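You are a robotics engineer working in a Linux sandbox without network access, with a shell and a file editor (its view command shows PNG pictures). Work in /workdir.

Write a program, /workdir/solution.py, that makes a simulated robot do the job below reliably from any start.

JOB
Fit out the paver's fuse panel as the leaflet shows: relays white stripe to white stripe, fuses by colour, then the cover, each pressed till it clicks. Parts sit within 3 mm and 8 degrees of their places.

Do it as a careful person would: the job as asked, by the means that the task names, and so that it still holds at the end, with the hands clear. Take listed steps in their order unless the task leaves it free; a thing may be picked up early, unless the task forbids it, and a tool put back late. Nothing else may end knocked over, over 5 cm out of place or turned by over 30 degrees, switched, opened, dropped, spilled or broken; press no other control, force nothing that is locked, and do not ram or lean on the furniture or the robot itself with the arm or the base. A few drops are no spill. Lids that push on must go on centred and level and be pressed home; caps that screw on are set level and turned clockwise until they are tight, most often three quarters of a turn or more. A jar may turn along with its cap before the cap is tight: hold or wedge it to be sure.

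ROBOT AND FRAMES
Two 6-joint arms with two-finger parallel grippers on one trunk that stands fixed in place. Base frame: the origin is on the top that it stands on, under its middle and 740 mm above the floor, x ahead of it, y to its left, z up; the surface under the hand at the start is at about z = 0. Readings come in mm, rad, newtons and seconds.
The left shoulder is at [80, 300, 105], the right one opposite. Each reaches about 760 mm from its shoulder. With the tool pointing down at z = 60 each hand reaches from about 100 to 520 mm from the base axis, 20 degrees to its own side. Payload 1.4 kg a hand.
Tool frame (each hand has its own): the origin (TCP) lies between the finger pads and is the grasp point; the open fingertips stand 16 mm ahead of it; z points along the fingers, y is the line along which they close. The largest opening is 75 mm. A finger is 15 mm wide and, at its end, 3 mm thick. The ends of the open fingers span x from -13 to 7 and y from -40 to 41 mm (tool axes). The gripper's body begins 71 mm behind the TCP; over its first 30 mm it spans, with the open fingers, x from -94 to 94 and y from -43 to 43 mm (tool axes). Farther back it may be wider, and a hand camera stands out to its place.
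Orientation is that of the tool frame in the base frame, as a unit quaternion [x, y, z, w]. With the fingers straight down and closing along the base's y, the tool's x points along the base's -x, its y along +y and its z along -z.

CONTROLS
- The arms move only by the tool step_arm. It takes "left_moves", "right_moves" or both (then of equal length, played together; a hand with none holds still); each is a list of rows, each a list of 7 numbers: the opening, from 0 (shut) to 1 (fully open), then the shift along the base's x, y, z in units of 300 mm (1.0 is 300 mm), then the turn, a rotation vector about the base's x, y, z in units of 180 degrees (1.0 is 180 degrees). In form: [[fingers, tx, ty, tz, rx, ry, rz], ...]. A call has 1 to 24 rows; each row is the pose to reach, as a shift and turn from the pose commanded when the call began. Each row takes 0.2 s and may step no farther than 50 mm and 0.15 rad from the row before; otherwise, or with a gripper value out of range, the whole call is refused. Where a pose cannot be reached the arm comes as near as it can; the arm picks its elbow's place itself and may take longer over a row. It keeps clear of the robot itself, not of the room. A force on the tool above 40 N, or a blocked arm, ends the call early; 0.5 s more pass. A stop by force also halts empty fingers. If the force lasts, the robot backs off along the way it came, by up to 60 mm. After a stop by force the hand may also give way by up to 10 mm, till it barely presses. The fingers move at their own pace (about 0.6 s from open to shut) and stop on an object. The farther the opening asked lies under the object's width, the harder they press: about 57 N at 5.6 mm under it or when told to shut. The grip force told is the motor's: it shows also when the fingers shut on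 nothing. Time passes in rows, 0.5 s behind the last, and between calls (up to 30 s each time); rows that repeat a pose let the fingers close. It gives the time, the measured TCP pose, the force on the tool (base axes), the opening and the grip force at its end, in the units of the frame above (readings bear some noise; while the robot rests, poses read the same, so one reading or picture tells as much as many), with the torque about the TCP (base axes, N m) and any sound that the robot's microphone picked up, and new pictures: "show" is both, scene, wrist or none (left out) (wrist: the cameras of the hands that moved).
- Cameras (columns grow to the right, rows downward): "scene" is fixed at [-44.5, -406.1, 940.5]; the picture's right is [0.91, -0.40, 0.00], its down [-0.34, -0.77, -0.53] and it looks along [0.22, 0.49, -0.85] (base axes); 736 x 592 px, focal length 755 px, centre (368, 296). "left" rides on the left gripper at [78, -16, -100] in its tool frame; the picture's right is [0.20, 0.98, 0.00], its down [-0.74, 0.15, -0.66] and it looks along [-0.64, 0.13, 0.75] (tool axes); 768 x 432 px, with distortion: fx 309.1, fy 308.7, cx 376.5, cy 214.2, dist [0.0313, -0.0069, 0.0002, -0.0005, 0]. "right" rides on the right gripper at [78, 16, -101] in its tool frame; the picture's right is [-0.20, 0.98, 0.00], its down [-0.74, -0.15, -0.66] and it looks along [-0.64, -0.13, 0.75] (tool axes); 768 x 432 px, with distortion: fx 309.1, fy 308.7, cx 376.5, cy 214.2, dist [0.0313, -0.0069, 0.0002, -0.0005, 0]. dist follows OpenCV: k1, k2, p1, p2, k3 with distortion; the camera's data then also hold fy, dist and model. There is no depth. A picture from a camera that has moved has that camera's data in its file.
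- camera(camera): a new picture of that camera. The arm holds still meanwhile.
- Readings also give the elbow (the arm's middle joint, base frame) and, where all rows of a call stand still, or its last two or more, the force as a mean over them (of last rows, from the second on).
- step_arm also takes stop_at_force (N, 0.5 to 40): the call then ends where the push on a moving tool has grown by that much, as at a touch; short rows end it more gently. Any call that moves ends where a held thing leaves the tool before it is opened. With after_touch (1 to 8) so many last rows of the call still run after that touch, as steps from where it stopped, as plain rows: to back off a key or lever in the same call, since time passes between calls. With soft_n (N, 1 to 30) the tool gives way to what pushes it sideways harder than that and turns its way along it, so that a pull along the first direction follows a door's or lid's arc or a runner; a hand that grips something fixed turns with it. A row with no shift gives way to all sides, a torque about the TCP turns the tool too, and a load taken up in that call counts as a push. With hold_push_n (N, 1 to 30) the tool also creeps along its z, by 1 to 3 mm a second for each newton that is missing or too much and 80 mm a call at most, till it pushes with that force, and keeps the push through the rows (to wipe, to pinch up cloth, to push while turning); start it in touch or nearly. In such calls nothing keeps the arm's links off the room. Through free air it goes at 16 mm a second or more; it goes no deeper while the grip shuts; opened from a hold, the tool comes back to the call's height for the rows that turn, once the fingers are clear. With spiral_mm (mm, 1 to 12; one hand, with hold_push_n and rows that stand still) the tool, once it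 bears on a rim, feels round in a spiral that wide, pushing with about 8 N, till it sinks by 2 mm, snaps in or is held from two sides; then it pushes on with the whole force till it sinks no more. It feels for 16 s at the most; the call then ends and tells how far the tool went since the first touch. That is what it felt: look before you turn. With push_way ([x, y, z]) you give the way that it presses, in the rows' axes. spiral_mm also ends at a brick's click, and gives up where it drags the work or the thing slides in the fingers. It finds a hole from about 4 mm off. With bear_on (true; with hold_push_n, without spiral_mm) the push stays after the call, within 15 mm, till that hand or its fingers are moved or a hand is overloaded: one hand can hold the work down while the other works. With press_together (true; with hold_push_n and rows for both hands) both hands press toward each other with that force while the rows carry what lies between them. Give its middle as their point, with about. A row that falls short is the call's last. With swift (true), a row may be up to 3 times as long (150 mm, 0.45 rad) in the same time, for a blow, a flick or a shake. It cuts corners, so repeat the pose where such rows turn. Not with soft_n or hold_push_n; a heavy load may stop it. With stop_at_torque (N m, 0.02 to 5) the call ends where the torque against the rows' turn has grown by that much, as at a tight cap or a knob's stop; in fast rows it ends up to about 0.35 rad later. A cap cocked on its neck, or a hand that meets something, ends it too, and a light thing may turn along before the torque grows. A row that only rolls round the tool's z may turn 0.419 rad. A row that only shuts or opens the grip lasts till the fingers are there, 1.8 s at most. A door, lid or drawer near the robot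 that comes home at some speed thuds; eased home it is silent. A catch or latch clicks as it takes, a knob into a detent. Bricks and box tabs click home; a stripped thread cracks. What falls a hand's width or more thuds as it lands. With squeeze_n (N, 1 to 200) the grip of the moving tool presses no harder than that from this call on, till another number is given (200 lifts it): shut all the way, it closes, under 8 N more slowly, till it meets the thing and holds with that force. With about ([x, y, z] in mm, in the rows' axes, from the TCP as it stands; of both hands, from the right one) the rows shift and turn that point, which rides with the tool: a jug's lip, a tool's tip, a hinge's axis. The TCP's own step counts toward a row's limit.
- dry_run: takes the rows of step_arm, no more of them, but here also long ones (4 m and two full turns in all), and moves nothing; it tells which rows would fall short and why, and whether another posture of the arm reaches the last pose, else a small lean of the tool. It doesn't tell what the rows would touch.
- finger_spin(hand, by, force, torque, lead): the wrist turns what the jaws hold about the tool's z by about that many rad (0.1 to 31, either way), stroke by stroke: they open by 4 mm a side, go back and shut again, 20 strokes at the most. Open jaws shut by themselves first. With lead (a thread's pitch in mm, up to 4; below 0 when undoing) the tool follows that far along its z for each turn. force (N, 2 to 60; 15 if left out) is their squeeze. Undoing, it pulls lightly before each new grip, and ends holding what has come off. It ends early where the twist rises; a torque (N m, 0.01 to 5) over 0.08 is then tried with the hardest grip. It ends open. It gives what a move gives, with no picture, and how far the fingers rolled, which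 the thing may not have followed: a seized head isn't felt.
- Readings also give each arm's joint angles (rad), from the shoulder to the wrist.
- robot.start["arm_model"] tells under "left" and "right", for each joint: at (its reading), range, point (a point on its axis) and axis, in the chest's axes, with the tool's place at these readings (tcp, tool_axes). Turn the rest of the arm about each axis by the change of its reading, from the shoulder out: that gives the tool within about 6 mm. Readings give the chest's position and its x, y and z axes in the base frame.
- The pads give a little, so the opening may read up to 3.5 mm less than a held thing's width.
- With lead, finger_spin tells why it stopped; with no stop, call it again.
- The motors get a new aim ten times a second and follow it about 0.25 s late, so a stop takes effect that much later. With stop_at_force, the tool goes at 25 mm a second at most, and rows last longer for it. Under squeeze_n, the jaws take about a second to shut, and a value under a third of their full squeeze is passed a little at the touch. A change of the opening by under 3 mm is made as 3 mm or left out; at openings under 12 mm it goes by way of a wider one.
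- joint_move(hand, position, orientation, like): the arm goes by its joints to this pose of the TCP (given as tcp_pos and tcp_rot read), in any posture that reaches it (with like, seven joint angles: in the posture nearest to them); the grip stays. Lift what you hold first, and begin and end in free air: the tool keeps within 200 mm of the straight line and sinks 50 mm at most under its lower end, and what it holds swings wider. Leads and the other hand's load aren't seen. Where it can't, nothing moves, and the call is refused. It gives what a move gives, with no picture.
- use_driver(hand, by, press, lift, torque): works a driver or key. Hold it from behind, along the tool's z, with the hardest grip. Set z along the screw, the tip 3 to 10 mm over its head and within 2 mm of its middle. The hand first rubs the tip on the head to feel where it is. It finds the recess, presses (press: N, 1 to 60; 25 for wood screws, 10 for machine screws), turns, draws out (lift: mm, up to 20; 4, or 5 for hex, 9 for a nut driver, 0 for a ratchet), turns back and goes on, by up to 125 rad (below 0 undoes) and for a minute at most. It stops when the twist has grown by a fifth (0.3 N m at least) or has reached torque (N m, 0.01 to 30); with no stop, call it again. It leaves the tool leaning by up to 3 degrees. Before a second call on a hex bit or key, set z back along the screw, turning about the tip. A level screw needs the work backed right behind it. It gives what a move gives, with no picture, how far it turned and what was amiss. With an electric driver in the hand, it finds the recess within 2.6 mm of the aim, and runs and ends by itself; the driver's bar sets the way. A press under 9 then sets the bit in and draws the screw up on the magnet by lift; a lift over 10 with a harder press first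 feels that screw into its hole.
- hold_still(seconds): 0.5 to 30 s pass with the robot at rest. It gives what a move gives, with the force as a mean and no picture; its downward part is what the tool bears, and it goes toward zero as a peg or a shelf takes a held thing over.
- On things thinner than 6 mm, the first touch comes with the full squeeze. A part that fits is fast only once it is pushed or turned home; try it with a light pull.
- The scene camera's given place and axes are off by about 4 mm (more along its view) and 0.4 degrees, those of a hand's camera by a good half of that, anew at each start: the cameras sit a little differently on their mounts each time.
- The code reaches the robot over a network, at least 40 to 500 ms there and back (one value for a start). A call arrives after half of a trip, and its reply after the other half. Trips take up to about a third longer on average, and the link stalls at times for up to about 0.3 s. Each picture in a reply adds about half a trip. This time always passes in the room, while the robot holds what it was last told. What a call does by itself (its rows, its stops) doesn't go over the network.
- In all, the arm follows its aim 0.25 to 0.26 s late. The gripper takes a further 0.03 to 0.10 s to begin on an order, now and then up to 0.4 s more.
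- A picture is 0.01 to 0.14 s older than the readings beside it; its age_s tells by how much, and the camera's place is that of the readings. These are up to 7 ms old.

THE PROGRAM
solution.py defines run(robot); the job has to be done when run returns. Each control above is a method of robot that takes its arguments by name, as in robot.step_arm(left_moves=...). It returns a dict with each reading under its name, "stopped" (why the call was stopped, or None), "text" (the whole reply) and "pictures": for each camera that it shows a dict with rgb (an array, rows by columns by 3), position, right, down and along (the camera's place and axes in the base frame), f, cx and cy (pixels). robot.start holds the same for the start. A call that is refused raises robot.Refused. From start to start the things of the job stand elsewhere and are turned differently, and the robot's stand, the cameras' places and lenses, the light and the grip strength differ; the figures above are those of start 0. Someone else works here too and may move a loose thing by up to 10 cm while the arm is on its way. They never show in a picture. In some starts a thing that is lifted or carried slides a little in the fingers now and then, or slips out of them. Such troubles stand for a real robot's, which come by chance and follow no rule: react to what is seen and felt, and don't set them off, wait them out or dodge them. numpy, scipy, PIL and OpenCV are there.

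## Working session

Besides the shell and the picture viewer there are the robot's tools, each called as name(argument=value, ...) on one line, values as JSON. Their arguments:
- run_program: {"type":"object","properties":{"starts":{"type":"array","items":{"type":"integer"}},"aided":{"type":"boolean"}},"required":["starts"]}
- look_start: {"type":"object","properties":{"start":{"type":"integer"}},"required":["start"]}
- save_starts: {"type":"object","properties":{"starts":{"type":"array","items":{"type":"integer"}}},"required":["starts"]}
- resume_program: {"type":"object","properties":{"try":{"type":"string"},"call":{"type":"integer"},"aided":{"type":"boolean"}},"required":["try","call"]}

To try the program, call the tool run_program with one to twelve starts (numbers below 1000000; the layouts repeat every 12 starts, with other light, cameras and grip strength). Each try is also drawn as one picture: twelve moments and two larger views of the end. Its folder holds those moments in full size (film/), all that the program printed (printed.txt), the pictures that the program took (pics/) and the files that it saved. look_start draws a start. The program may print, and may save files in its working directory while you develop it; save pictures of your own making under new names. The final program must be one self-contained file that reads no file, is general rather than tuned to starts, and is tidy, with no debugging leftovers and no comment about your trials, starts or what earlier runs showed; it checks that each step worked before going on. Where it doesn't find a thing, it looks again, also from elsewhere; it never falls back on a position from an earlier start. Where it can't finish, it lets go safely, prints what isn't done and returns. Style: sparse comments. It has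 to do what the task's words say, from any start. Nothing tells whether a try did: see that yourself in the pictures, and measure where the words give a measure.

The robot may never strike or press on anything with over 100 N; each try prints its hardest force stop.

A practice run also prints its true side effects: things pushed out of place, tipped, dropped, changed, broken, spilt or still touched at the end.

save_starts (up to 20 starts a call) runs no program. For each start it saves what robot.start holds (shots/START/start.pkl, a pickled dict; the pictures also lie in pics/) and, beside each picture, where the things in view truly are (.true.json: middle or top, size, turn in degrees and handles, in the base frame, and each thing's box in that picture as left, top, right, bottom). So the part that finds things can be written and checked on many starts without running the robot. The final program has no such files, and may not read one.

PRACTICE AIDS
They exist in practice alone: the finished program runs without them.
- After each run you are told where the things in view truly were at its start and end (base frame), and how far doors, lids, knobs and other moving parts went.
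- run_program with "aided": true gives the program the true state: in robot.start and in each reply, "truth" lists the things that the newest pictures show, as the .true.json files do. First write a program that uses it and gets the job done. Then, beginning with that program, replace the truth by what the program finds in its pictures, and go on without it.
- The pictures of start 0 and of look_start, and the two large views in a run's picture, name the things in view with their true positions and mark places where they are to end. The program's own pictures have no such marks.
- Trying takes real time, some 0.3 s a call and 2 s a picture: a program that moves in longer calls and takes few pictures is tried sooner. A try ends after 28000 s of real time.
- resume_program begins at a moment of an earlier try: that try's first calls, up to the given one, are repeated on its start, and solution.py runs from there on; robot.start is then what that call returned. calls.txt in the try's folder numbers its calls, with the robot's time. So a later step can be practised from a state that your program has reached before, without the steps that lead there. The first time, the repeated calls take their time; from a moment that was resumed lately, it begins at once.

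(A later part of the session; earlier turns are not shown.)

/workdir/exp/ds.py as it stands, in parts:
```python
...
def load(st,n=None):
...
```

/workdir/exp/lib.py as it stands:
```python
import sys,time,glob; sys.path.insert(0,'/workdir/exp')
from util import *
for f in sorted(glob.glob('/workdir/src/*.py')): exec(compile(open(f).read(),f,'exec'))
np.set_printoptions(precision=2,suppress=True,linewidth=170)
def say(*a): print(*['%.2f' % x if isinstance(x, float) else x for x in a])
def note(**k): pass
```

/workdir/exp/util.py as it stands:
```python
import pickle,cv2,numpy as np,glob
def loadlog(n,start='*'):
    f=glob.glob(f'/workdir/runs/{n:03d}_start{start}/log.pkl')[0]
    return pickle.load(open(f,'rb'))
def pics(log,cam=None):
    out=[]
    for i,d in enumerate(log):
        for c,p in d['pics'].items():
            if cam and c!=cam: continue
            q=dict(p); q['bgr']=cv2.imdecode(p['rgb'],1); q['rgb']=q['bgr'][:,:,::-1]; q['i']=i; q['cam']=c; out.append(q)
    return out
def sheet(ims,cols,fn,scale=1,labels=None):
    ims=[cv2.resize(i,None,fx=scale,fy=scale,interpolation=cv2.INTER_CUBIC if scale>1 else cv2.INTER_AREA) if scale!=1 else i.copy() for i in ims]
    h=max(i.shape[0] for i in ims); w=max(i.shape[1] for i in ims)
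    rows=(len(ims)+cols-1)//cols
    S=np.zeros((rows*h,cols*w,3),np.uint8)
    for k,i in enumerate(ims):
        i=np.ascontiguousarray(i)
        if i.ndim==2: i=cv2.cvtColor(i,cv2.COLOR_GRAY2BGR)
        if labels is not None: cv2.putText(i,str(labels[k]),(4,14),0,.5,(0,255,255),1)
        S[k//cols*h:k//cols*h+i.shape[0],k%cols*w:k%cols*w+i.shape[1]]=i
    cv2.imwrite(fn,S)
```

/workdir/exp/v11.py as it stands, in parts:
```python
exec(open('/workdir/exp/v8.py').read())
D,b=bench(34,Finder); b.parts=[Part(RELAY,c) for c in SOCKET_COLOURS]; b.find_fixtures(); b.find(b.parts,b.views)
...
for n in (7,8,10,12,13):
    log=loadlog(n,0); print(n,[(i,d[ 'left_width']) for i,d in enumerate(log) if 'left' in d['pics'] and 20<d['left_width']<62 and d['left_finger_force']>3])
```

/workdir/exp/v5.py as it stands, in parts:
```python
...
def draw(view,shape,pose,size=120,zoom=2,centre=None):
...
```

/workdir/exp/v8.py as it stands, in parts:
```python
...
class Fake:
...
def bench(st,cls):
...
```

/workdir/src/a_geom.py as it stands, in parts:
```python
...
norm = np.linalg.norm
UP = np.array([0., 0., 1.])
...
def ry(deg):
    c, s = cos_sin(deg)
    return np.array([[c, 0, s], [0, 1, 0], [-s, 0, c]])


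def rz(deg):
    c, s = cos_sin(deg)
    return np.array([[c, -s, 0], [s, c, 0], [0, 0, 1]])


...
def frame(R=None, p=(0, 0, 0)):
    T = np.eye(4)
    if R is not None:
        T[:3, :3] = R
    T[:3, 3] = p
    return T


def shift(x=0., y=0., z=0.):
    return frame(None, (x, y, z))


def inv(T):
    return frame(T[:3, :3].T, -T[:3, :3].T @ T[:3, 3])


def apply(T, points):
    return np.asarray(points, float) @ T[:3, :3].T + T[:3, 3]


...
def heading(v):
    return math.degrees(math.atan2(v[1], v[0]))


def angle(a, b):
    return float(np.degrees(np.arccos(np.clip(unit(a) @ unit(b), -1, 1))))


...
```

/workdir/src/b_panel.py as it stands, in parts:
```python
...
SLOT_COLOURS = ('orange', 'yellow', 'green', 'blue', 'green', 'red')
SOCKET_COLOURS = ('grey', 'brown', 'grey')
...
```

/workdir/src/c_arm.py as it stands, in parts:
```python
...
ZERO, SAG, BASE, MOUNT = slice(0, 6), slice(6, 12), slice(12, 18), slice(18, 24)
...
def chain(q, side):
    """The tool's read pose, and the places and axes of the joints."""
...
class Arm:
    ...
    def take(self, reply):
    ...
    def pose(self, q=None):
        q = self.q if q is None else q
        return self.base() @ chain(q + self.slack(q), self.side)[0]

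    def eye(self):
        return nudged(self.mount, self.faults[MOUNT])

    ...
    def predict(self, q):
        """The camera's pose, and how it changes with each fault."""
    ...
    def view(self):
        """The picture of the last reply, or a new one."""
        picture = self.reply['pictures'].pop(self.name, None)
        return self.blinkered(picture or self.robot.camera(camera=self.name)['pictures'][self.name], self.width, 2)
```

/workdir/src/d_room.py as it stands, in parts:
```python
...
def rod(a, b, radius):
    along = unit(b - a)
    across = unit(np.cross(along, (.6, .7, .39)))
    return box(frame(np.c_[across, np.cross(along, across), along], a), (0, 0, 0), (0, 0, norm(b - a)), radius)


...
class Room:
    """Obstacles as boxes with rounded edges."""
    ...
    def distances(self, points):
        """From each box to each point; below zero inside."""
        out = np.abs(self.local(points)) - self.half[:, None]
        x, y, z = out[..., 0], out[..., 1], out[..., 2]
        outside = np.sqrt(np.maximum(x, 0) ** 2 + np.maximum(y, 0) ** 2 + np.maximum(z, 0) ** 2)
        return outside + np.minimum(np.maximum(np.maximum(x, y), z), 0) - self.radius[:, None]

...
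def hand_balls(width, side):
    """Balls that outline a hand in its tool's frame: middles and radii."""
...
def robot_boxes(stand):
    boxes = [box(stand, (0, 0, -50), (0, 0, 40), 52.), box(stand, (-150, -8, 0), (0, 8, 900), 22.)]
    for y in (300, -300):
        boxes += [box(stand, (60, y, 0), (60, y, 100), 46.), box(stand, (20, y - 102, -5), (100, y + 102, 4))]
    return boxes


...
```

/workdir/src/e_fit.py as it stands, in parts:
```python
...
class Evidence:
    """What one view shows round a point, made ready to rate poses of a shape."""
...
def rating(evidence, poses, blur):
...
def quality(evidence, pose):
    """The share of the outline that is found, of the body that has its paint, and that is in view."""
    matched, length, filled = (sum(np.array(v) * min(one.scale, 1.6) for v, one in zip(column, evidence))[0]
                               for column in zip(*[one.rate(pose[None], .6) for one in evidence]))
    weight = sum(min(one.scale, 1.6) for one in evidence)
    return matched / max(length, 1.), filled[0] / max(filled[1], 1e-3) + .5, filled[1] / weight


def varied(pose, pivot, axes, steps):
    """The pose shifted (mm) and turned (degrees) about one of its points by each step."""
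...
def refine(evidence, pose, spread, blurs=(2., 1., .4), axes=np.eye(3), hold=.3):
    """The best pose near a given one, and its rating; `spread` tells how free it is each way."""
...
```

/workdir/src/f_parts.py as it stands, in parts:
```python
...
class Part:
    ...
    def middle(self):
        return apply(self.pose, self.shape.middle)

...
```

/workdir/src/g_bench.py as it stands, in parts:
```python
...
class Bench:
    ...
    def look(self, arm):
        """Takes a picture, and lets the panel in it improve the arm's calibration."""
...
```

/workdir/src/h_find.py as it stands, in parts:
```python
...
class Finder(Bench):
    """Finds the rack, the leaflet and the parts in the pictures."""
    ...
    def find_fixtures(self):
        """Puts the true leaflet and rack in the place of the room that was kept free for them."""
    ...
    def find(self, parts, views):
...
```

View /workdir/start0/pics/000_scene.png

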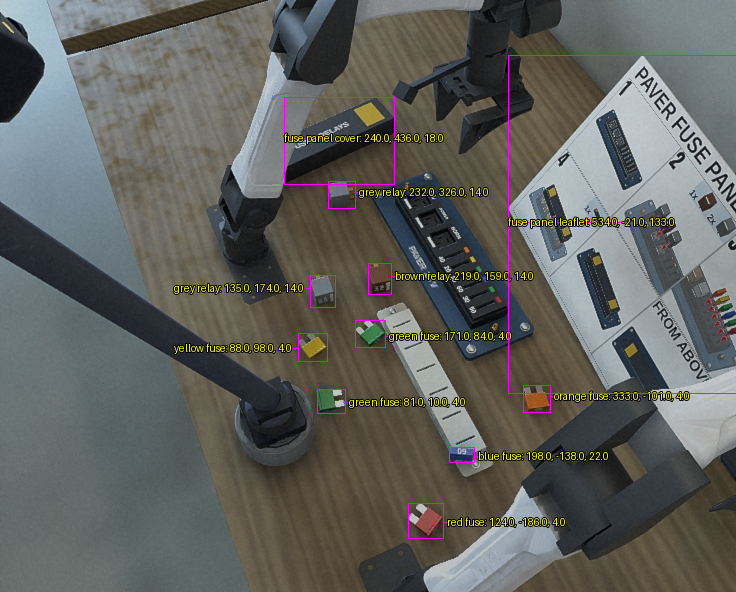

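```bash
cd /workdir; cat > exp/w1.py <<'E'
exec(open('/workdir/exp/v8.py').read())
import os
out={}
for st in map(int,sys.argv[1:]):
    D,b=bench(st,Finder); _say=say; say=lambda *a: None
    b.parts=[Part(RELAY,c) for c in SOCKET_COLOURS]+[Part(FUSE,c) for c in SLOT_COLOURS]+[Part(COVER,'dark')]
    b.find_fixtures(); b.find(b.parts,b.views); say=_say
    pickle.dump(dict(fixtures=b.fixtures,unseen=b.unseen,poses=[p.pose for p in b.parts]),open(f'exp/found{st}.pkl','wb'))
    print('---',st%12, 'stand',b.stand[:2,3].round(),round(heading(b.stand[:,0])))
    print('; '.join('%s %s'%(p.name,'MISSING' if p.pose is None else '(%d,%d,%d) zaxis(%.1f,%.1f,%.1f)'%(*p.middle(),*p.pose[:3,2])) for p in b.parts))
E
export OMP_NUM_THREADS=1 OPENBLAS_NUM_THREADS=1; (python3 exp/w1.py 24 25 26 27 28 29 > /tmp/a.txt &  python3 exp/w1.py 30 31 32 33 34 35 > /tmp/b.txt; wait); cat /tmp/a.txt /tmp/b.txt
```

```text
--- 0 stand [-330. -150.] 0
grey relay (-102,176,13) zaxis(-1.0,0.2,0.0); brown relay (-112,3,13) zaxis(-0.2,-1.0,0.0); grey relay (-195,19,13) zaxis(-0.1,-1.0,0.0); orange fuse (1,-256,4) zaxis(-0.3,-1.0,0.0); yellow fuse (-241,-58,4) zaxis(0.2,-1.0,0.0); green fuse (-157,-72,4) zaxis(0.3,-1.0,0.0); blue fuse (-132,-288,27) zaxis(0.0,-0.0,1.0); green fuse (-255,-138,4) zaxis(-1.0,0.2,0.0); red fuse (-203,-341,4) zaxis(0.5,-0.9,0.0); cover (-88,286,18) zaxis(0.0,0.0,1.0)
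--- 1 stand [-331.  -49.] 0
grey relay (-149,144,13) zaxis(-0.6,0.8,0.0); brown relay (-254,0,13) zaxis(-0.5,-0.9,0.0); grey relay (-138,10,13) zaxis(0.8,0.5,0.0); orange fuse (59,-227,4) zaxis(1.0,0.2,0.0); yellow fuse (-192,-93,4) zaxis(-0.6,0.8,0.0); green fuse (-177,-209,4) zaxis(0.9,-0.3,0.0); blue fuse (-12,-381,4) zaxis(0.7,0.8,0.0); green fuse (-67,-132,4) zaxis(1.0,0.1,0.0); red fuse (-153,-323,4) zaxis(-0.0,-1.0,0.0); cover (57,342,18) zaxis(0.0,0.0,1.0)
--- 2 stand [-331.  -51.] 0
grey relay (-158,158,13) zaxis(-1.0,0.3,0.0); brown relay (-194,-57,13) zaxis(-1.0,0.0,0.0); grey relay (-88,93,13) zaxis(1.0,0.3,0.0); orange fuse (-114,-156,28) zaxis(-0.0,0.0,1.0); yellow fuse (-73,-108,4) zaxis(0.2,1.0,0.0); green fuse (-226,-118,4) zaxis(0.1,-1.0,0.0); blue fuse (-308,-231,2) zaxis(-0.5,-0.7,0.5); green fuse (-32,-275,4) zaxis(-0.8,-0.6,0.0); red fuse (-187,-216,4) zaxis(-0.1,1.0,0.0); cover (63,258,17) zaxis(0.0,0.0,1.0)
--- 3 stand [-180. -400.] 45
grey relay (-244,156,13) zaxis(1.0,-0.3,0.0); brown relay (-203,30,13) zaxis(-0.6,-0.8,0.0); grey relay (-111,113,13) zaxis(-0.1,-1.0,0.0); orange fuse (-253,-146,4) zaxis(-0.5,-0.9,0.0); yellow fuse (-225,-54,4) zaxis(-0.5,0.8,0.0); green fuse (-44,-223,4) zaxis(0.1,1.0,0.0); blue fuse (-231,-216,4) zaxis(0.6,0.8,0.0); green fuse (-74,-127,4) zaxis(0.0,-1.0,0.0); red fuse (51,-210,4) zaxis(-0.5,0.9,0.0); cover (44,267,18) zaxis(0.0,0.0,1.0)
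--- 4 stand [-331. -150.] 0
grey relay (-111,141,13) zaxis(0.9,0.3,0.0); brown relay (-212,50,13) zaxis(0.8,0.6,0.0); grey relay (-173,-39,13) zaxis(-0.5,-0.8,0.0); orange fuse (-161,-162,4) zaxis(-0.2,1.0,0.0); yellow fuse (-269,-61,4) zaxis(-0.1,1.0,0.0); green fuse (-246,-191,4) zaxis(0.0,1.0,0.0); blue fuse (-176,-349,4) zaxis(-0.9,-0.5,0.0); green fuse (-114,-118,27) zaxis(-0.0,-0.0,1.0); red fuse (-45,-289,4) zaxis(0.4,0.9,0.0); cover (-42,293,18) zaxis(0.0,0.0,1.0)
--- 5 stand [-181.  399.] -45
grey relay (-152,127,12) zaxis(0.5,0.9,0.0); brown relay (-106,1,13) zaxis(-0.1,-1.0,0.0); grey relay (-97,246,13) zaxis(-0.9,0.5,0.0); orange fuse (-265,-62,4) zaxis(-0.1,1.0,0.0); yellow fuse (-183,-65,4) zaxis(0.9,0.5,0.0); green fuse (-158,-135,4) zaxis(0.7,-0.7,0.0); blue fuse (12,-210,4) zaxis(-0.9,-0.5,0.0); green fuse (-196,-236,4) zaxis(-1.0,0.3,0.0); red fuse (-54,-232,4) zaxis(-1.0,0.1,0.0); cover (128,294,18) zaxis(0.0,0.0,1.0)
--- 6 stand [-330. -150.] 0
grey relay (-107,69,13) zaxis(1.0,-0.2,0.0); brown relay (-164,1,13) zaxis(-0.9,0.4,0.0); grey relay (-181,68,13) zaxis(-0.5,-0.9,0.0); orange fuse (-261,-85,4) zaxis(-0.7,0.7,0.0); yellow fuse (-72,-82,4) zaxis(0.3,1.0,0.0); green fuse (-176,-78,4) zaxis(1.0,0.3,0.0); blue fuse (-130,-328,4) zaxis(-0.3,-1.0,0.0); green fuse (-265,-205,4) zaxis(-0.2,-1.0,0.0); red fuse (-208,-195,4) zaxis(0.3,-0.9,0.0); cover (64,292,18) zaxis(0.0,0.0,1.0)
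--- 7 stand [-331.  -50.] 0
grey relay (-112,87,13) zaxis(0.8,-0.7,0.0); brown relay (-192,27,13) zaxis(0.8,-0.5,0.0); grey relay (-176,135,13) zaxis(0.7,0.8,0.0); orange fuse (4,-212,4) zaxis(-0.2,1.0,0.0); yellow fuse (-75,-91,7) zaxis(-0.9,0.4,-0.2); green fuse (-198,-157,4) zaxis(-1.0,0.2,0.0); blue fuse (-111,-318,7) zaxis(-0.4,0.9,0.2); green fuse (-236,-51,4) zaxis(-0.6,-0.8,0.0); red fuse (-36,-272,4) zaxis(1.0,-0.1,0.0); cover (-8,333,18) zaxis(0.0,0.0,1.0)
--- 8 stand [-330.  -51.] 0
grey relay (-97,146,13) zaxis(0.1,1.0,0.0); brown relay (-114,58,13) zaxis(0.0,1.0,0.0); grey relay (-184,153,13) zaxis(-0.8,-0.6,0.0); orange fuse (-186,-146,4) zaxis(-0.3,-0.9,0.0); yellow fuse (-174,11,4) zaxis(1.0,0.2,0.0); green fuse (-65,-164,4) zaxis(1.0,0.1,0.0); blue fuse (-6,-231,4) zaxis(0.9,0.4,0.0); green fuse (-73,-96,6) zaxis(-0.7,0.7,-0.2); red fuse (-200,-226,4) zaxis(-0.7,-0.7,0.0); cover (-89,304,18) zaxis(0.0,0.0,1.0)
--- 9 stand [-330.   -0.] 0
grey relay (-104,152,13) zaxis(0.7,-0.7,0.0); brown relay (-102,50,13) zaxis(0.9,-0.5,0.0); grey relay (-64,227,13) zaxis(-0.2,1.0,0.0); orange fuse (-76,-112,8) zaxis(-0.6,0.8,-0.2); yellow fuse (-199,-4,2) zaxis(0.1,1.0,0.0); green fuse (-250,-111,4) zaxis(-0.7,-0.7,0.0); blue fuse (-90,-355,4) zaxis(-0.6,0.8,0.0); green fuse (-263,-65,4) zaxis(-0.2,1.0,0.0); red fuse (-9,-273,4) zaxis(-0.7,-0.7,0.0); cover (125,309,18) zaxis(0.0,0.0,1.0)
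--- 10 stand [-331.   50.] 0
grey relay (-105,80,14) zaxis(-0.9,0.5,0.1); brown relay (-107,16,13) zaxis(0.6,0.8,0.0); grey relay MISSING; orange fuse (-210,-132,4) zaxis(1.0,-0.1,0.0); yellow fuse (-69,-113,4) zaxis(1.0,0.0,0.0); green fuse (-177,-6,4) zaxis(-0.9,0.4,0.0); blue fuse (-101,-350,4) zaxis(0.9,0.4,0.0); green fuse (-300,-100,4) zaxis(0.9,0.5,0.0); red fuse (-22,-222,4) zaxis(1.0,0.2,0.0); cover (70,321,18) zaxis(0.0,0.0,1.0)
--- 11 stand [-331.   47.] 0
grey relay (-219,-1,13) zaxis(-0.6,0.8,0.0); brown relay (-109,23,13) zaxis(0.4,-0.9,0.0); grey relay (-221,133,13) zaxis(0.5,0.9,0.0); orange fuse (-36,-232,4) zaxis(0.3,-0.9,0.0); yellow fuse (-221,-98,4) zaxis(1.0,-0.3,0.0); green fuse (-193,-200,4) zaxis(-0.9,-0.4,0.0); blue fuse (0,-334,4) zaxis(0.9,0.4,0.0); green fuse (-115,-117,28) zaxis(0.0,0.0,1.0); red fuse (-195,-316,4) zaxis(0.7,0.7,0.0); cover (-69,286,18) zaxis(0.0,0.0,1.0)
```

```bash
cd /workdir; cat > exp/w2.py <<'E'
exec(open('/workdir/exp/v8.py').read())
def replay(n,st=0):
    log=loadlog(n,st); b=Finder(Fake(log)); b.stand=inv(shift(330,150,0))
    for a in b.arms: a.stand=b.stand
    L=b.arms[0]; out=[]
    global say
    _s=say; say=lambda *a: None
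    for i,d in enumerate(log):
        if 'left' in d['pics'] and 'left_tcp_pos' in d and i>0:
            r=dict(d,pictures={'left':dict(d['pics']['left'],rgb=cv2.imdecode(d['pics']['left']['rgb'],1)[:,:,::-1])})
            L.aim=None; L.take(r)
            v=b.look(L) if len(L.sightings)<12 else L.view()
            v.i=i; v.truth=d.get('truth',[]); v.width=L.width; v.force=d['left_finger_force']; out.append(v)
    say=_s
    for v in out: v.pose=L.predict(v.q)[0]
    return b,L,out
if sys.argv[0].endswith('w2.py'):
    ims=[];lab=[]
    for n,idx in ((8,(27,28,31,34,36,40,44)),(12,(23,34,39,48,49,52,56,76,79,83,86))):
        b,L,vs=replay(n); print(n,len(L.sightings),L.faults[MOUNT],[v.i for v in vs])
        for k in idx:
            v=min(vs,key=lambda v:abs(v.i-k)); im=np.ascontiguousarray(v.rgb[:,:,::-1]).copy()
            cs,_=cv2.findContours(v.blind,cv2.RETR_LIST,cv2.CHAIN_APPROX_NONE); cv2.drawContours(im,cs,-1,(0,255,255),1)
            ims.append(im[110:330,260:500]); lab.append('%d:%d'%(n,v.i))
    sheet(ims,6,'v/a.png',1.2,lab)
E
python3 exp/w2.py; cat exp/v11.py | head -40
```

```text
8 12 [ 2.95  2.09 -4.7   0.   -0.01 -0.  ] [6, 7, 9, 10, 11, 12, 13, 14, 15, 16, 27, 28, 31, 32, 33, 34, 35, 44, 45, 46, 47, 48, 49, 50, 51, 52, 53, 54, 55, 58, 68, 69, 72, 73, 74, 75, 76, 77, 78]
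12 12 [ 3.1   2.2  -5.7   0.   -0.01 -0.  ] [6, 7, 9, 10, 11, 12, 13, 14, 15, 16, 21, 22, 23, 28, 33, 34, 38, 39, 40, 41, 43, 48, 49, 54, 55, 56, 57, 58, 59, 60, 61, 62, 63, 64, 65, 68, 69, 75, 76, 77, 85, 93, 94, 95, 96, 97, 98, 99, 100, 101, 102, 103, 104, 105, 108]
exec(open('/workdir/exp/v8.py').read())
D,b=bench(34,Finder); b.parts=[Part(RELAY,c) for c in SOCKET_COLOURS]; b.find_fixtures(); b.find(b.parts,b.views)
p=np.array([229-330,28+50,14.])
ims=[cv2.getRectSubPix(v.rgb[:,:,::-1].copy(),(120,120),tuple(map(float,v.project(p)))) for v in b.witnesses(b.views,p[None],6)]
sheet(ims,6,'v/a.png',2)
for n in (7,8,10,12,13):
    log=loadlog(n,0); print(n,[(i,d[ 'left_width']) for i,d in enumerate(log) if 'left' in d['pics'] and 20<d['left_width']<62 and d['left_finger_force']>3])
```

View /workdir/v/a.png

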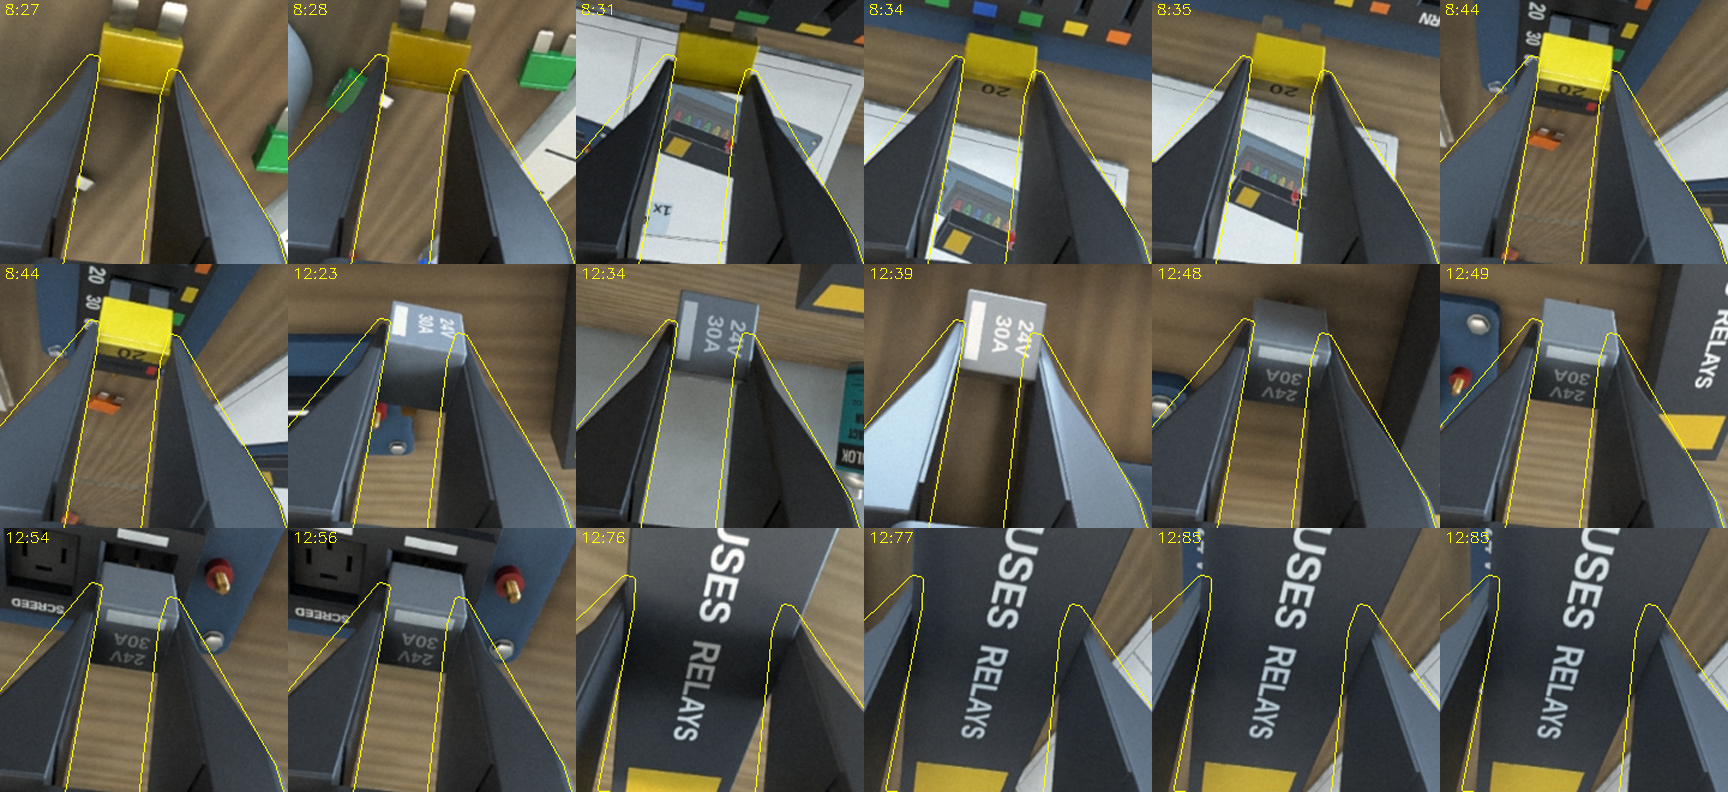

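```bash
cd /workdir; cat > exp/w3.py <<'E'
exec(open('/workdir/exp/w2.py').read())
def hold(shape,theta,pad,across=0):
    """part pose in tool: pad point (part frame) at tool (-1,0,10)"""
    R=ry(theta)@np.array([[0,1,0],[1,0,0],[0,0,-1.]])@rz(across)
    return frame(R,np.array([-1,0,10.])-R@np.array(pad,float))
def fit_held(v,hand,shape,colour,H,wide):
    v.blind[:]=0
    ev=[Evidence(v,shape,colour,apply(hand@H,shape.middle),25)]
    dx,dth=wide
    steps=np.array([(x,0,z,0,t,0) for x in np.arange(-dx,dx+.1,2) for z in np.arange(-dx,dx+.1,2) for t in np.arange(-dth,dth+.1,6)])
    seeds=varied(hand@H,apply(inv(H),(0,0,10)),hand[:3,:3],steps)
    order=np.argsort(-rating(ev,seeds,1.))[:3]
    fits=[refine(ev,s,(1.5,.5,1.5,.7,4,.7),(1.,.4,.25),hand[:3,:3],1.) for s in seeds[order]]
    P,r=max(fits,key=lambda f:f[1])
    return P,ev
if sys.argv[0].endswith('w3.py'):
  ims=[];lab=[]
  for n,cases in ((8,[(i,FUSE,'yellow',hold(FUSE,90,(0,0,-1)),(6,12)) for i in (27,28,31)]+[(i,FUSE,'yellow',hold(FUSE,20,(0,0,-1)),(6,24)) for i in (34,35,44,45,46)]+[(i,RELAY,'brown',hold(RELAY,90,(0,0,-5)),(6,12)) for i in (68,69)]),
     (12,[(i,RELAY,'grey',hold(RELAY,-90,(0,0,-14),180),(8,12)) for i in (23,)]+[(i,RELAY,'grey',hold(RELAY,-45,(0,0,-11),180),(6,12)) for i in (34,38,39)]+[(i,RELAY,'grey',hold(RELAY,0,(0,0,-12),-90),(6,12)) for i in (48,49,54,55)]+[(i,COVER,'dark',hold(COVER,0,(0,0,-14)),(6,12)) for i in (76,77,85,93,94,95)])):
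    b,L,vs=replay(n)
    for i,shape,colour,H,wide in cases:
        v=[v for v in vs if v.i==i][0]; hand=L.pose(v.q); t0=time.time()
        P,ev=fit_held(v,hand,shape,colour,H,wide)
        c=apply(P,(0,0,shape.bottom/2))
        ts=[t for t in v.truth if t['name'].endswith(NAMES[shape])]
        t=min(ts,key=lambda t:norm(np.array(t['centre'])-(330,150,0)-c))
        e=hand[:3,:3].T@(c-np.array(t['centre'])+(330,150,0))
        Hm=inv(hand)@P
        print(n,i,NAMES[shape],'err(tool)',e,'tilt %.1f true %s'%(angle(P[:3,2],UP),t.get('tilt')),'th %.1f'%heading(-Hm[[2,0],2]),Hm[:3,3],np.array(quality(ev,P)),'%.1fs'%(time.time()-t0))
        ims.append(draw(v,shape,P,130 if shape is not COVER else 420,2 if shape is not COVER else 260/420)); lab.append(i)
  sheet(ims,6,'v/a.png',1,lab)
E
python3 exp/w3.py
```

```text
8 27 fuse err(tool) [-0.48  1.39 -0.05] tilt 85.5 true 89 th 85.8 [-2.05  0.35 13.49] [0.92 1.   1.  ] 0.1s
8 28 fuse err(tool) [0.02 1.37 1.03] tilt 86.9 true 88 th 87.2 [-2.42  0.28 14.48] [0.96 1.   1.  ] 0.1s
8 31 fuse err(tool) [-0.58 -0.92  2.24] tilt 47.8 true 49 th 88.0 [-3.62  0.51 16.67] [0.6 1.  1. ] 0.1s
8 34 fuse err(tool) [ 1.51  1.64 -0.79] tilt 20.1 true 22 th 22.5 [-3.01  0.7  12.21] [0.73 0.94 1.  ] 0.1s
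8 35 fuse err(tool) [ 1.74  1.03 -2.26] tilt 22.0 true 24 th 22.5 [-2.22  0.39 11.05] [0.8  0.91 1.  ] 0.1s
8 44 fuse err(tool) [ 0.76  0.93 -0.95] tilt 1.2 true 0 th 23.4 [-2.96  0.42 11.68] [0.98 1.   1.  ] 0.1s
8 45 fuse err(tool) [-0.09  0.22 -0.21] tilt 3.8 true 2 th 20.7 [-2.69  0.36 11.5 ] [0.93 1.   1.  ] 0.1s
8 46 fuse err(tool) [-0.09  1.17 -0.5 ] tilt 4.3 true 2 th 20.6 [-2.7   0.37 11.52] [0.91 1.   1.  ] 0.1s
8 68 relay err(tool) [-1.12  1.08  0.  ] tilt 90.2 true 90 th 90.7 [-6.8   0.02 12.81] [0.7  0.94 1.  ] 0.2s
8 69 relay err(tool) [ 1.26  0.25 -0.17] tilt 90.1 true 90 th 90.5 [-6.93  0.03 13.23] [0.72 0.95 1.  ] 0.2s
12 23 relay err(tool) [ 0.48 -1.15  0.3 ] tilt 89.7 true 91 th -89.4 [10.16  0.74 10.23] [0.72 0.86 1.  ] 0.1s
12 34 relay err(tool) [ 2.76 -1.94  0.21] tilt 87.7 true 90 th -42.7 [11.38  0.56  2.  ] [0.67 1.   1.  ] 0.1s
12 38 relay err(tool) [-0.85  0.67  2.54] tilt 6.1 true 0 th -39.0 [10.11  0.42  4.78] [0.7 1.  1. ] 0.1s
12 39 relay err(tool) [-1.61  0.11  2.65] tilt 6.2 true 0 th -39.0 [10.11  0.43  4.82] [0.7 1.  1. ] 0.1s
12 48 relay err(tool) [-0.52 -0.56  0.45] tilt 1.0 true 0 th 0.9 [-3.    0.62 -3.3 ] [0.8  0.87 1.  ] 0.1s
12 49 relay err(tool) [ 0.2  -0.36  1.3 ] tilt 1.5 true 0 th 1.7 [-3.43  0.6  -2.73] [0.8  0.86 1.  ] 0.1s
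12 54 relay err(tool) [ 0.73 -0.27 -0.07] tilt 1.8 true 0 th 1.7 [-3.41  0.64 -2.75] [0.78 0.86 1.  ] 0.1s
12 55 relay err(tool) [ 0.13 -1.03 -0.1 ] tilt 1.4 true 0 th 1.3 [-3.06  0.58 -3.24] [0.81 0.87 1.  ] 0.1s
12 76 cover err(tool) [ 0.07 -1.97  0.64] tilt 4.2 true 5 th -4.2 [-1.76  0.38 -3.21] [1.05 0.7  0.64] 0.2s
12 77 cover err(tool) [ 0.27 -0.62 -0.03] tilt 5.8 true 6 th 0.1 [-0.62 -0.   -7.06] [0.98 0.62 0.64] 0.2s
12 85 cover err(tool) [ 2.1   1.06 -0.06] tilt 5.9 true 6 th -0.3 [-1.6   0.53 -5.91] [1.   0.63 0.64] 0.2s
12 93 cover err(tool) [-0.61  0.42 -0.32] tilt 6.4 true 6 th -0.6 [-0.95  0.36 -5.91] [0.97 0.64 0.64] 0.2s
12 94 cover err(tool) [-0.64  0.29  1.12] tilt 6.1 true 6 th -0.4 [-1.23  0.47 -6.01] [0.97 0.64 0.64] 0.2s
12 95 cover err(tool) [-0.91  0.    0.6 ] tilt 6.1 true 6 th -0.4 [-1.24  0.48 -6.  ] [0.97 0.65 0.64] 0.2s
```

View /workdir/v/a.png

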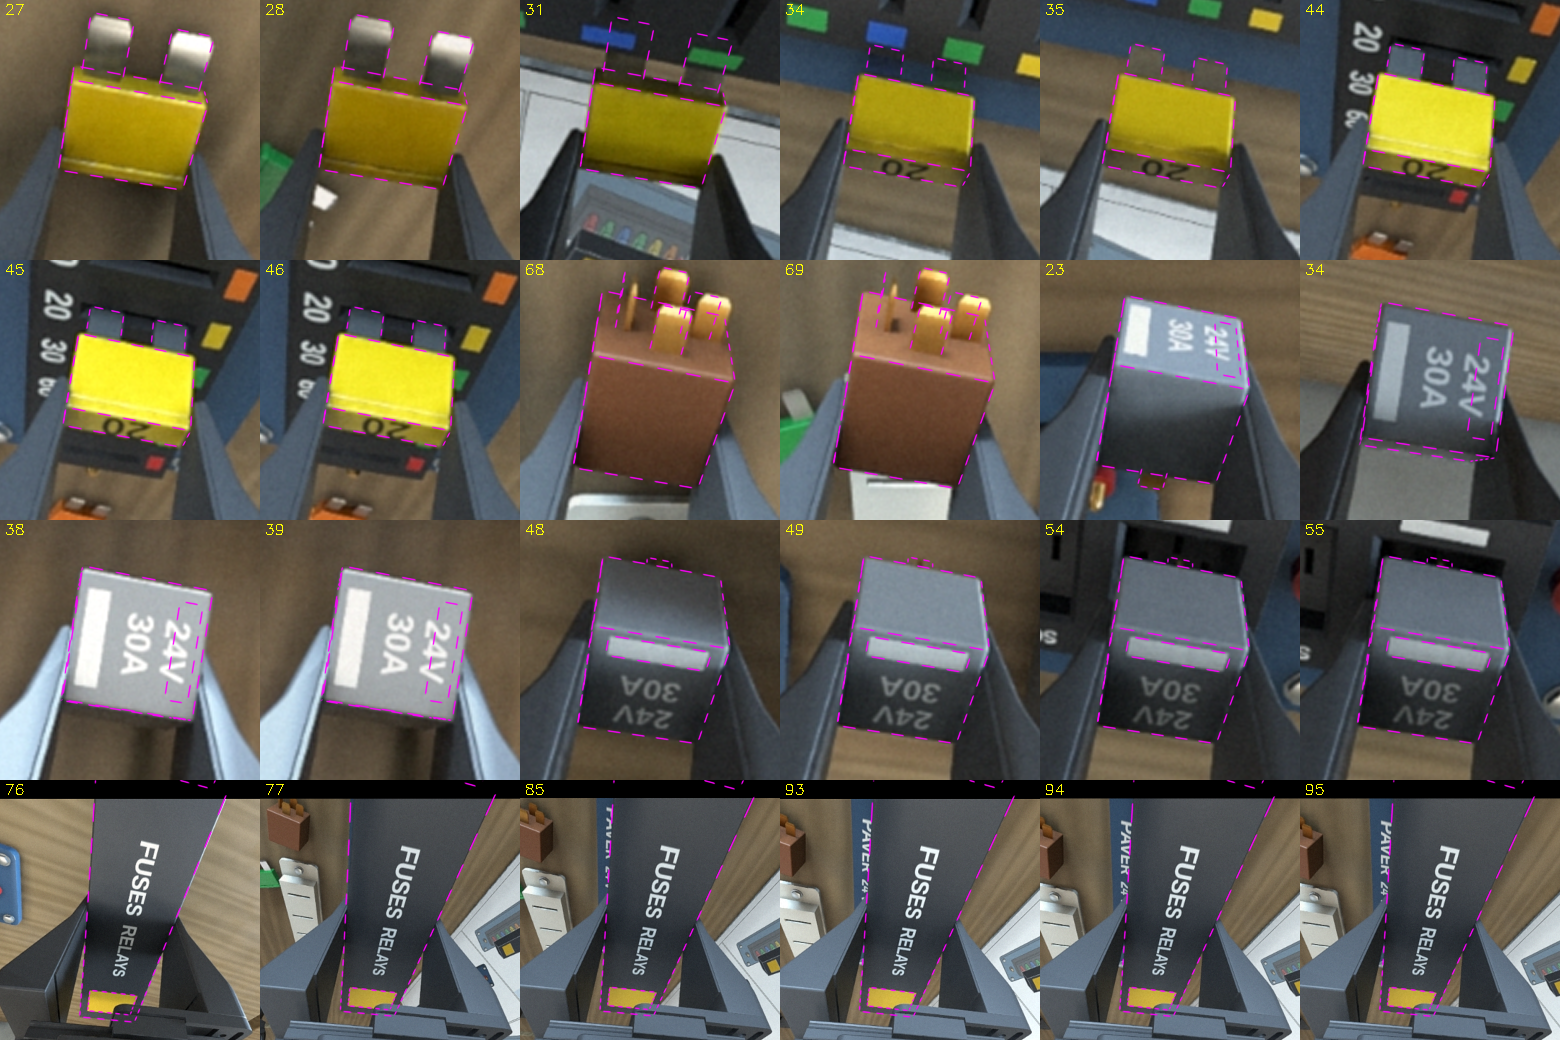

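```bash
cd /workdir; cat > exp/w4.py <<'E'
exec(open('/workdir/exp/w3.py').read())
b,L,vs=replay(12)
for v in vs:
    if v.i in (75,76,77,85,93,94,95,100,105):
        hand=L.pose(v.q); P,ev=fit_held(v,hand,COVER,'dark',hold(COVER,0,(0,0,-14)),(6,12))
        print(v.i,hand[:3,2]*57,hand[:3,3],P[:3,2]*57,(inv(hand)@P)[:3,2]*57,v.width,[t for t in v.truth if 'cover' in t['name']][0])
E
python3 exp/w4.py | cut -c1-330; sed -n 1,40p exp/e9run.py; ls runs/016_start0; grep -c . runs/016_start0/say.txt
```

```text
75 [ -0.06   0.32 -57.  ] [-91.5  285.01  29.39] [-0.58 -1.18 56.98] [  0.75  -0.76 -56.99] 58.5 {'name': 'fuse panel cover', 'centre': [240.0, 436.0, 18.0], 'size': [253.0, 59.0, 36.0], 'yaw': 8.0, 'tilt': 0, 'foot_top_z': [0.0, 36.0]}
76 [ -0.06  -0.15 -57.  ] [-90.8  284.22 118.12] [-4.11 -0.6  56.85] [  4.22  -0.17 -56.84] 58.5 {'name': 'fuse panel cover', 'centre': [242.0, 437.0, 104.0], 'size': [253.0, 59.0, 36.0], 'yaw': 8.0, 'tilt': 5, 'foot_top_z': [76.0, 133.0]}
77 [ -0.48  -5.77 -56.71] [ -4.45   2.98 120.83] [ 0.73  5.71 56.71] [ -0.05   0.26 -57.  ] 58.5 {'name': 'fuse panel cover', 'centre': [326.0, 151.0, 110.0], 'size': [253.0, 59.0, 36.0], 'yaw': -90.0, 'tilt': 6, 'foot_top_z': [78.0, 141.0]}
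85 [ -0.22  -5.49 -56.73] [ 0.7   4.97 93.72] [ 0.64  5.83 56.7 ] [  0.34   0.43 -57.  ] 58.5 {'name': 'fuse panel cover', 'centre': [330.0, 150.0, 82.0], 'size': [253.0, 59.0, 36.0], 'yaw': -90.0, 'tilt': 6, 'foot_top_z': [51.0, 113.0]}
93 [  0.17  -5.73 -56.71] [-1.13  3.77 75.29] [-0.66  6.31 56.65] [  0.59  -0.49 -56.99] 58.5 {'name': 'fuse panel cover', 'centre': [329.0, 152.0, 63.0], 'size': [253.0, 59.0, 36.0], 'yaw': -90.0, 'tilt': 6, 'foot_top_z': [33.0, 94.0]}
94 [  0.05  -5.64 -56.72] [-1.19  3.8  69.75] [-0.05  6.04 56.68] [  0.4   0.  -57. ] 58.5 {'name': 'fuse panel cover', 'centre': [329.0, 152.0, 59.0], 'size': [253.0, 59.0, 36.0], 'yaw': -90.0, 'tilt': 6, 'foot_top_z': [28.0, 89.0]}
95 [  0.03  -5.63 -56.72] [-1.47  3.58 69.3 ] [-0.01  6.02 56.68] [  0.4    0.02 -57.  ] 58.5 {'name': 'fuse panel cover', 'centre': [329.0, 152.0, 58.0], 'size': [253.0, 59.0, 36.0], 'yaw': -90.0, 'tilt': 6, 'foot_top_z': [28.0, 89.0]}
100 [  0.    -4.68 -56.81] [-0.69  4.64 59.92] [ 1.02  1.9  56.96] [ -2.78   1.04 -56.92] 58.5 {'name': 'fuse panel cover', 'centre': [330.0, 153.0, 50.0], 'size': [253.0, 59.0, 36.0], 'yaw': -90.0, 'tilt': 2, 'foot_top_z': [28.0, 72.0]}
105 [ -0.78  -4.35 -56.83] [-3.12  5.73 53.87] [ 1.01  1.52 56.97] [ -2.83   0.24 -56.93] 58.5 {'name': 'fuse panel cover', 'centre': [330.0, 153.0, 50.0], 'size': [253.0, 59.0, 36.0], 'yaw': -90.0, 'tilt': 2, 'foot_top_z': [28.0, 72.0]}
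def run(robot):
    b=Bench(robot); L,R=b.arms
    for a in b.arms: a.reset()
    R.send(R.lead([R.solve(tool((260,-300,200),0,10))])); R.send(R.lead([R.home]))
    q0=joints_for(tool((260,150,150),-35,0),1)
    L.send([joints_for(tool((260,300,180),0,0),1),q0])
    rng=np.random.default_rng(0); out=[]
    start=chain(L.aim,1)[0]
    while len(out)<700:
        p=rng.uniform((-20,-120,5),(260,420,160))
        sw=heading(p-(60,300,0))
        T=tool(p,sw+rng.uniform(-118,118),rng.normal(0,25),rng.normal(0,15))
        q=joints_for(T,1)
        if q is None or (q<L.limits[:,0]+2).any() or (q>L.limits[:,1]-2).any(): continue
        qs=q0+(q-q0)*(np.linspace(0,1,25)[1:]**.6)[:,None]
        steps=[gap(chain(a,1)[0],start) for a in qs]
        if max(norm(s[3:]) for s in steps)>2.9: continue
        op=float(rng.choice([0,1]))
        try: r=robot.dry_run(left_moves=[[op,*map(float,s[:3]/300),*map(float,s[3:]/np.pi)] for s in steps])
        except robot.Refused: continue
        out.append((qs,op,r['text']))
    pickle.dump(out,open('dry.pkl','wb'))
    say(out[0][2])
calls.txt
dry.pkl
film
film.png
log.pkl
pics
printed.txt
say.txt
solution.py
1
```

```bash
cd /workdir; cat > exp/w5.py <<'E'
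exec(open('/workdir/exp/lib.py').read())
import re
out=pickle.load(open('runs/016_start0/dry.pkl','rb'))
bad=[t for _,_,t in out if 'every row is in reach' not in t]
print(len(out),len(bad)); print(bad[0][:700]); print(bad[5][:700])
rows=[]
for qs,op,t in out:
    if 'every row is in reach' in t: ks=[(23,0),(20,0)]
    else:
        m=re.search(r'rows? (\d+)',t); k=int(m.group(1))-1; ks=[(k,1)]+([(k-2,0)] if k>2 else [])
    for k,b in ks:
        q=qs[k]; T,pl,_=chain(q,1); balls=hand_balls(round(75*op),1); P=apply(T,balls[:,:3])
        R=Room([rod(pl[1],pl[2],40.)]+robot_boxes(np.eye(4))[:3])
        g=(R.distances(P)-balls[:,3]).min(1)
        rows.append((b,q[2],g[0],min(g[1:3]),g[3],q[3],q[4],q[1],(P[:,2]-balls[:,3]).min()))
A=np.array(rows); A=A[A[:,8]>-2]
print(len(A),A[:,0].sum())
for q2 in (122,126,128,130):
  for g0 in (10,20,30,40):
    for g1 in (10,20,30):
        ok=(A[:,1]<q2)&(A[:,2]>g0)&(A[:,3]>g1)&(A[:,4]>g1)
        print((q2,g0,g1),'ok',ok.sum(),'false ok',int(A[ok,0].sum()),end=' | ')
    print()
ok=(A[:,1]<126)&(A[:,2]>20)&(A[:,3]>15)&(A[:,4]>15)
print(A[ok&(A[:,0]>0)].round())
E
python3 exp/w5.py
```

```text
700 256
left hand would fall short: row 15, 16, 17, 18, 19, 20, 21, 22, 23, 24 (row 15: the arm would meet the robot's body; short by 8.0 mm and 0.017 rad; no clear posture reaches the last pose from here)
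left hand would fall short: row 24 (row 24: the arm would meet the robot's body; short by 5.0 mm and 0.035 rad; no clear posture reaches the last pose from here; it does with the tool turned by [-0.122, 0.209, -0.122] rad about the base axes)
1316 250.0
(122, 10, 10) ok 439 false ok 2 | (122, 10, 20) ok 402 false ok 1 | (122, 10, 30) ok 380 false ok 1 | 
(122, 20, 10) ok 433 false ok 1 | (122, 20, 20) ok 396 false ok 0 | (122, 20, 30) ok 374 false ok 0 | 
(122, 30, 10) ok 430 false ok 1 | (122, 30, 20) ok 394 false ok 0 | (122, 30, 30) ok 372 false ok 0 | 
(122, 40, 10) ok 422 false ok 1 | (122, 40, 20) ok 387 false ok 0 | (122, 40, 30) ok 365 false ok 0 | 
(126, 10, 10) ok 500 false ok 3 | (126, 10, 20) ok 460 false ok 1 | (126, 10, 30) ok 433 false ok 1 | 
(126, 20, 10) ok 487 false ok 2 | (126, 20, 20) ok 447 false ok 0 | (126, 20, 30) ok 420 false ok 0 | 
(126, 30, 10) ok 481 false ok 2 | (126, 30, 20) ok 442 false ok 0 | (126, 30, 30) ok 415 false ok 0 | 
(126, 40, 10) ok 469 false ok 2 | (126, 40, 20) ok 431 false ok 0 | (126, 40, 30) ok 404 false ok 0 | 
(128, 10, 10) ok 535 false ok 4 | (128, 10, 20) ok 491 false ok 1 | (128, 10, 30) ok 463 false ok 1 | 
(128, 20, 10) ok 520 false ok 3 | (128, 20, 20) ok 476 false ok 0 | (128, 20, 30) ok 448 false ok 0 | 
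(128, 30, 10) ok 509 false ok 3 | (128, 30, 20) ok 466 false ok 0 | (128, 30, 30) ok 438 false ok 0 | 
(128, 40, 10) ok 492 false ok 3 | (128, 40, 20) ok 450 false ok 0 | (128, 40, 30) ok 422 false ok 0 | 
(130, 10, 10) ok 582 false ok 5 | (130, 10, 20) ok 538 false ok 2 | (130, 10, 30) ok 505 false ok 1 | 
(130, 20, 10) ok 560 false ok 4 | (130, 20, 20) ok 516 false ok 1 | (130, 20, 30) ok 486 false ok 0 | 
(130, 30, 10) ok 540 false ok 4 | (130, 30, 20) ok 497 false ok 1 | (130, 30, 30) ok 467 false ok 0 | 
(130, 40, 10) ok 517 false ok 4 | (130, 40, 20) ok 475 false ok 1 | (130, 40, 30) ok 445 false ok 0 | 
[[  1. 123. 141.  18. 158.  51.  66.   8.  23.]]
```

```bash
cd /workdir; cat > exp/w6.py <<'E'
exec(open('/workdir/exp/w3.py').read())
for n,name,rng in ((8,'yellow fuse',range(44,56)),(12,'grey relay',range(54,66)),(13,'cover',range(90,125))):
    log=loadlog(n,0)
    for i in rng:
        if i>=len(log): break
        d=log[i]
        ts=[t for t in d.get('truth',[]) if t['name'].endswith(name) and abs(t['centre'][0]-330)<20]
        print(n,i,d['call'][0],d.get('left_tcp_pos'),d.get('left_force'),d.get('left_width'),d.get('heard'),[(t['centre'],t.get('tilt')) for t in ts])
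print(log[-1]['text'][:900])
E
python3 exp/w6.py | cut -c1-900; python3 - <<'E'
import pickle,numpy as np
l=pickle.load(open('/workdir/runs/016_start0/log.pkl','rb'))
print(np.degrees(l[0]['arm_model']['left']['range']).round())
E
```

```text
8 44 step_arm [327.0, 127.7, 83.5] [-2.7, 1.3, 0.9] 28.1 None [([328.0, 118.0, 55.0], 0)]
8 45 step_arm [328.3, 124.8, 79.4] [1.2, 1.2, 4.7] 28.1 None [([330.0, 116.0, 51.0], 2)]
8 46 step_arm [329.5, 126.3, 78.5] [0.5, -1.4, 4.0] 28.1 None [([330.0, 117.0, 50.0], 2)]
8 47 step_arm [329.5, 126.4, 77.1] [0.2, 0.5, 6.3] 28.1 None [([330.0, 117.0, 49.0], 2)]
8 48 step_arm [328.6, 126.6, 75.9] [-0.3, -0.9, 6.0] 28.1 None [([330.0, 117.0, 48.0], 2)]
8 49 step_arm [328.1, 126.9, 72.8] [0.3, -0.7, 9.7] 28.1 None [([330.0, 116.0, 46.0], 2)]
8 50 step_arm [327.1, 127.0, 67.9] [0.7, -1.3, 11.4] 28.1 snap [([329.0, 116.0, 41.0], 2)]
8 51 step_arm [325.2, 127.2, 65.6] [3.6, -1.7, 19.3] 28.1 None [([329.0, 116.0, 41.0], 2)]
8 52 step_arm [324.8, 128.3, 63.9] [2.5, -1.0, 24.5] 28.1 None [([329.0, 116.0, 41.0], 2)]
8 53 step_arm [324.1, 128.4, 61.4] [4.0, -2.7, 29.3] 28.1 None [([329.0, 116.0, 41.0], 2)]
8 54 step_arm [323.6, 128.2, 60.9] [4.2, -2.4, 33.6] 28.1 None [([329.0, 116.0, 41.0], 2)]
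8 55 step_arm [323.2, 128.0, 60.4] [4.1, -1.1, 37.0] 28.1 None [([329.0, 116.0, 41.0], 1)]
12 54 step_arm [328.3, 249.0, 73.7] [-6.1, 1.7, -3.0] 27.0 None [([331.0, 249.0, 56.0], 0)]
12 55 step_arm [328.8, 249.2, 67.1] [1.6, 0.3, 1.7] 27.0 None [([331.0, 250.0, 50.0], 0)]
12 56 step_arm [329.4, 247.7, 66.3] [5.7, 0.4, 1.1] 27.0 None [([331.0, 249.0, 49.0], 0)]
12 57 step_arm [328.0, 247.7, 60.8] [1.0, 1.5, 2.2] 27.0 None [([330.0, 249.0, 44.0], 0)]
12 58 step_arm [328.2, 249.5, 59.9] [0.5, -0.6, 5.7] 27.0 None [([330.0, 249.0, 43.0], 0)]
12 59 step_arm [328.2, 249.5, 58.4] [0.5, -0.8, 7.4] 27.0 None [([330.0, 249.0, 42.0], 0)]
12 60 step_arm [328.3, 250.1, 57.1] [3.3, -1.9, 9.5] 27.0 None [([330.0, 249.0, 41.0], 0)]
12 61 step_arm [328.1, 249.1, 57.2] [-0.7, 0.8, 7.8] 27.0 None [([330.0, 249.0, 41.0], 0)]
12 62 step_arm [328.1, 249.0, 56.4] [-0.6, 0.3, 12.3] 27.0 None [([330.0, 249.0, 41.0], 0)]
12 63 step_arm [328.4, 249.6, 55.0] [-2.6, 0.5, 14.9] 27.0 None [([330.0, 249.0, 39.0], 0)]
12 64 step_arm [328.4, 249.6, 53.9] [0.7, 0.0, 20.0] 27.0 None [([330.0, 249.0, 39.0], 0)]
12 65 step_arm [328.3, 249.3, 50.1] [-0.7, -1.0, 21.7] 27.0 snap [([330.0, 249.0, 35.0], 0)]
13 90 step_arm [329.0, 151.8, 68.2] [0.0, 0.4, 2.5] 58.5 None [([330.0, 149.0, 53.0], 0)]
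13 91 step_arm [328.5, 151.1, 65.0] [1.1, 0.6, 3.5] 58.5 None [([330.0, 150.0, 50.0], 0)]
13 92 step_arm [329.8, 152.6, 62.9] [0.4, -2.3, 6.4] 58.5 None [([330.0, 150.0, 48.0], 0)]
13 93 step_arm [328.9, 151.3, 62.3] [0.4, 0.7, 7.1] 58.5 None [([330.0, 150.0, 48.0], 0)]
13 94 step_arm [328.7, 151.3, 61.5] [1.6, -1.3, 11.7] 58.5 None [([330.0, 150.0, 47.0], 0)]
13 95 step_arm [329.0, 151.6, 60.6] [0.5, -1.1, 15.1] 58.5 None [([330.0, 150.0, 47.0], 0)]
13 96 step_arm [328.7, 151.7, 59.8] [-1.2, -0.3, 19.2] 58.5 snap [([330.0, 150.0, 46.0], 0)]
13 97 step_arm [328.9, 152.4, 61.3] [-2.8, 0.8, 3.6] 58.5 None [([330.0, 150.0, 46.0], 0)]
13 98 step_arm [329.1, 152.9, 61.8] [0.2, -0.2, 0.7] 75.1 None [([330.0, 150.0, 46.0], 0)]
13 99 step_arm [329.9, 153.5, 129.2] [-1.1, -0.1, -4.6] 75.1 None [([330.0, 150.0, 46.0], 0)]
time_s: 196.5
left_tcp_pos: [329.9, 153.5, 129.2]
left_tcp_rot: [0.69, 0.724, 0.012, -0.002]
left_force: [-1.1, -0.1, -4.6]
left_moment: [0.01, -0.17, 0.06]
left_width: 75.1
left_finger_force: 0.0
left_joint angles: [0.623, 0.229, 0.0, 1.557, 1.356, 1.595, -0.899]
left_elbow: [125.0, 252.8, 362.0]
right_tcp_pos: [137.2, -471.1, 209.3]
right_tcp_rot: [0.531, 0.836, -0.078, 0.113]
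right_force: [0.4, -0.6, 0.6]
right_moment: [0.07, -0.01, 0.02]
right_width: 0.0
right_finger_force: 43.6
right_joint angles: [-1.138, -0.337, 0.0, 1.749, 1.456, 1.58, -0.007]
right_elbow: [32.0, -238.8, 354.0]
left joints allow a turn about the tool's z of: [1.047, -3.142]
chest position: [-0.0, -0.0, 105.0]
chest axes: [[1.0, 0.0, 0.0], [0.0, 1.0, 0.0], [0.0, 0.0, 1.0]]
[[-148.  173.]
 [ -88.  118.]
 [   0.    0.]
 [   2.  175.]
 [ -88.   88.]
 [   2.  178.]
 [-118.  118.]]
```

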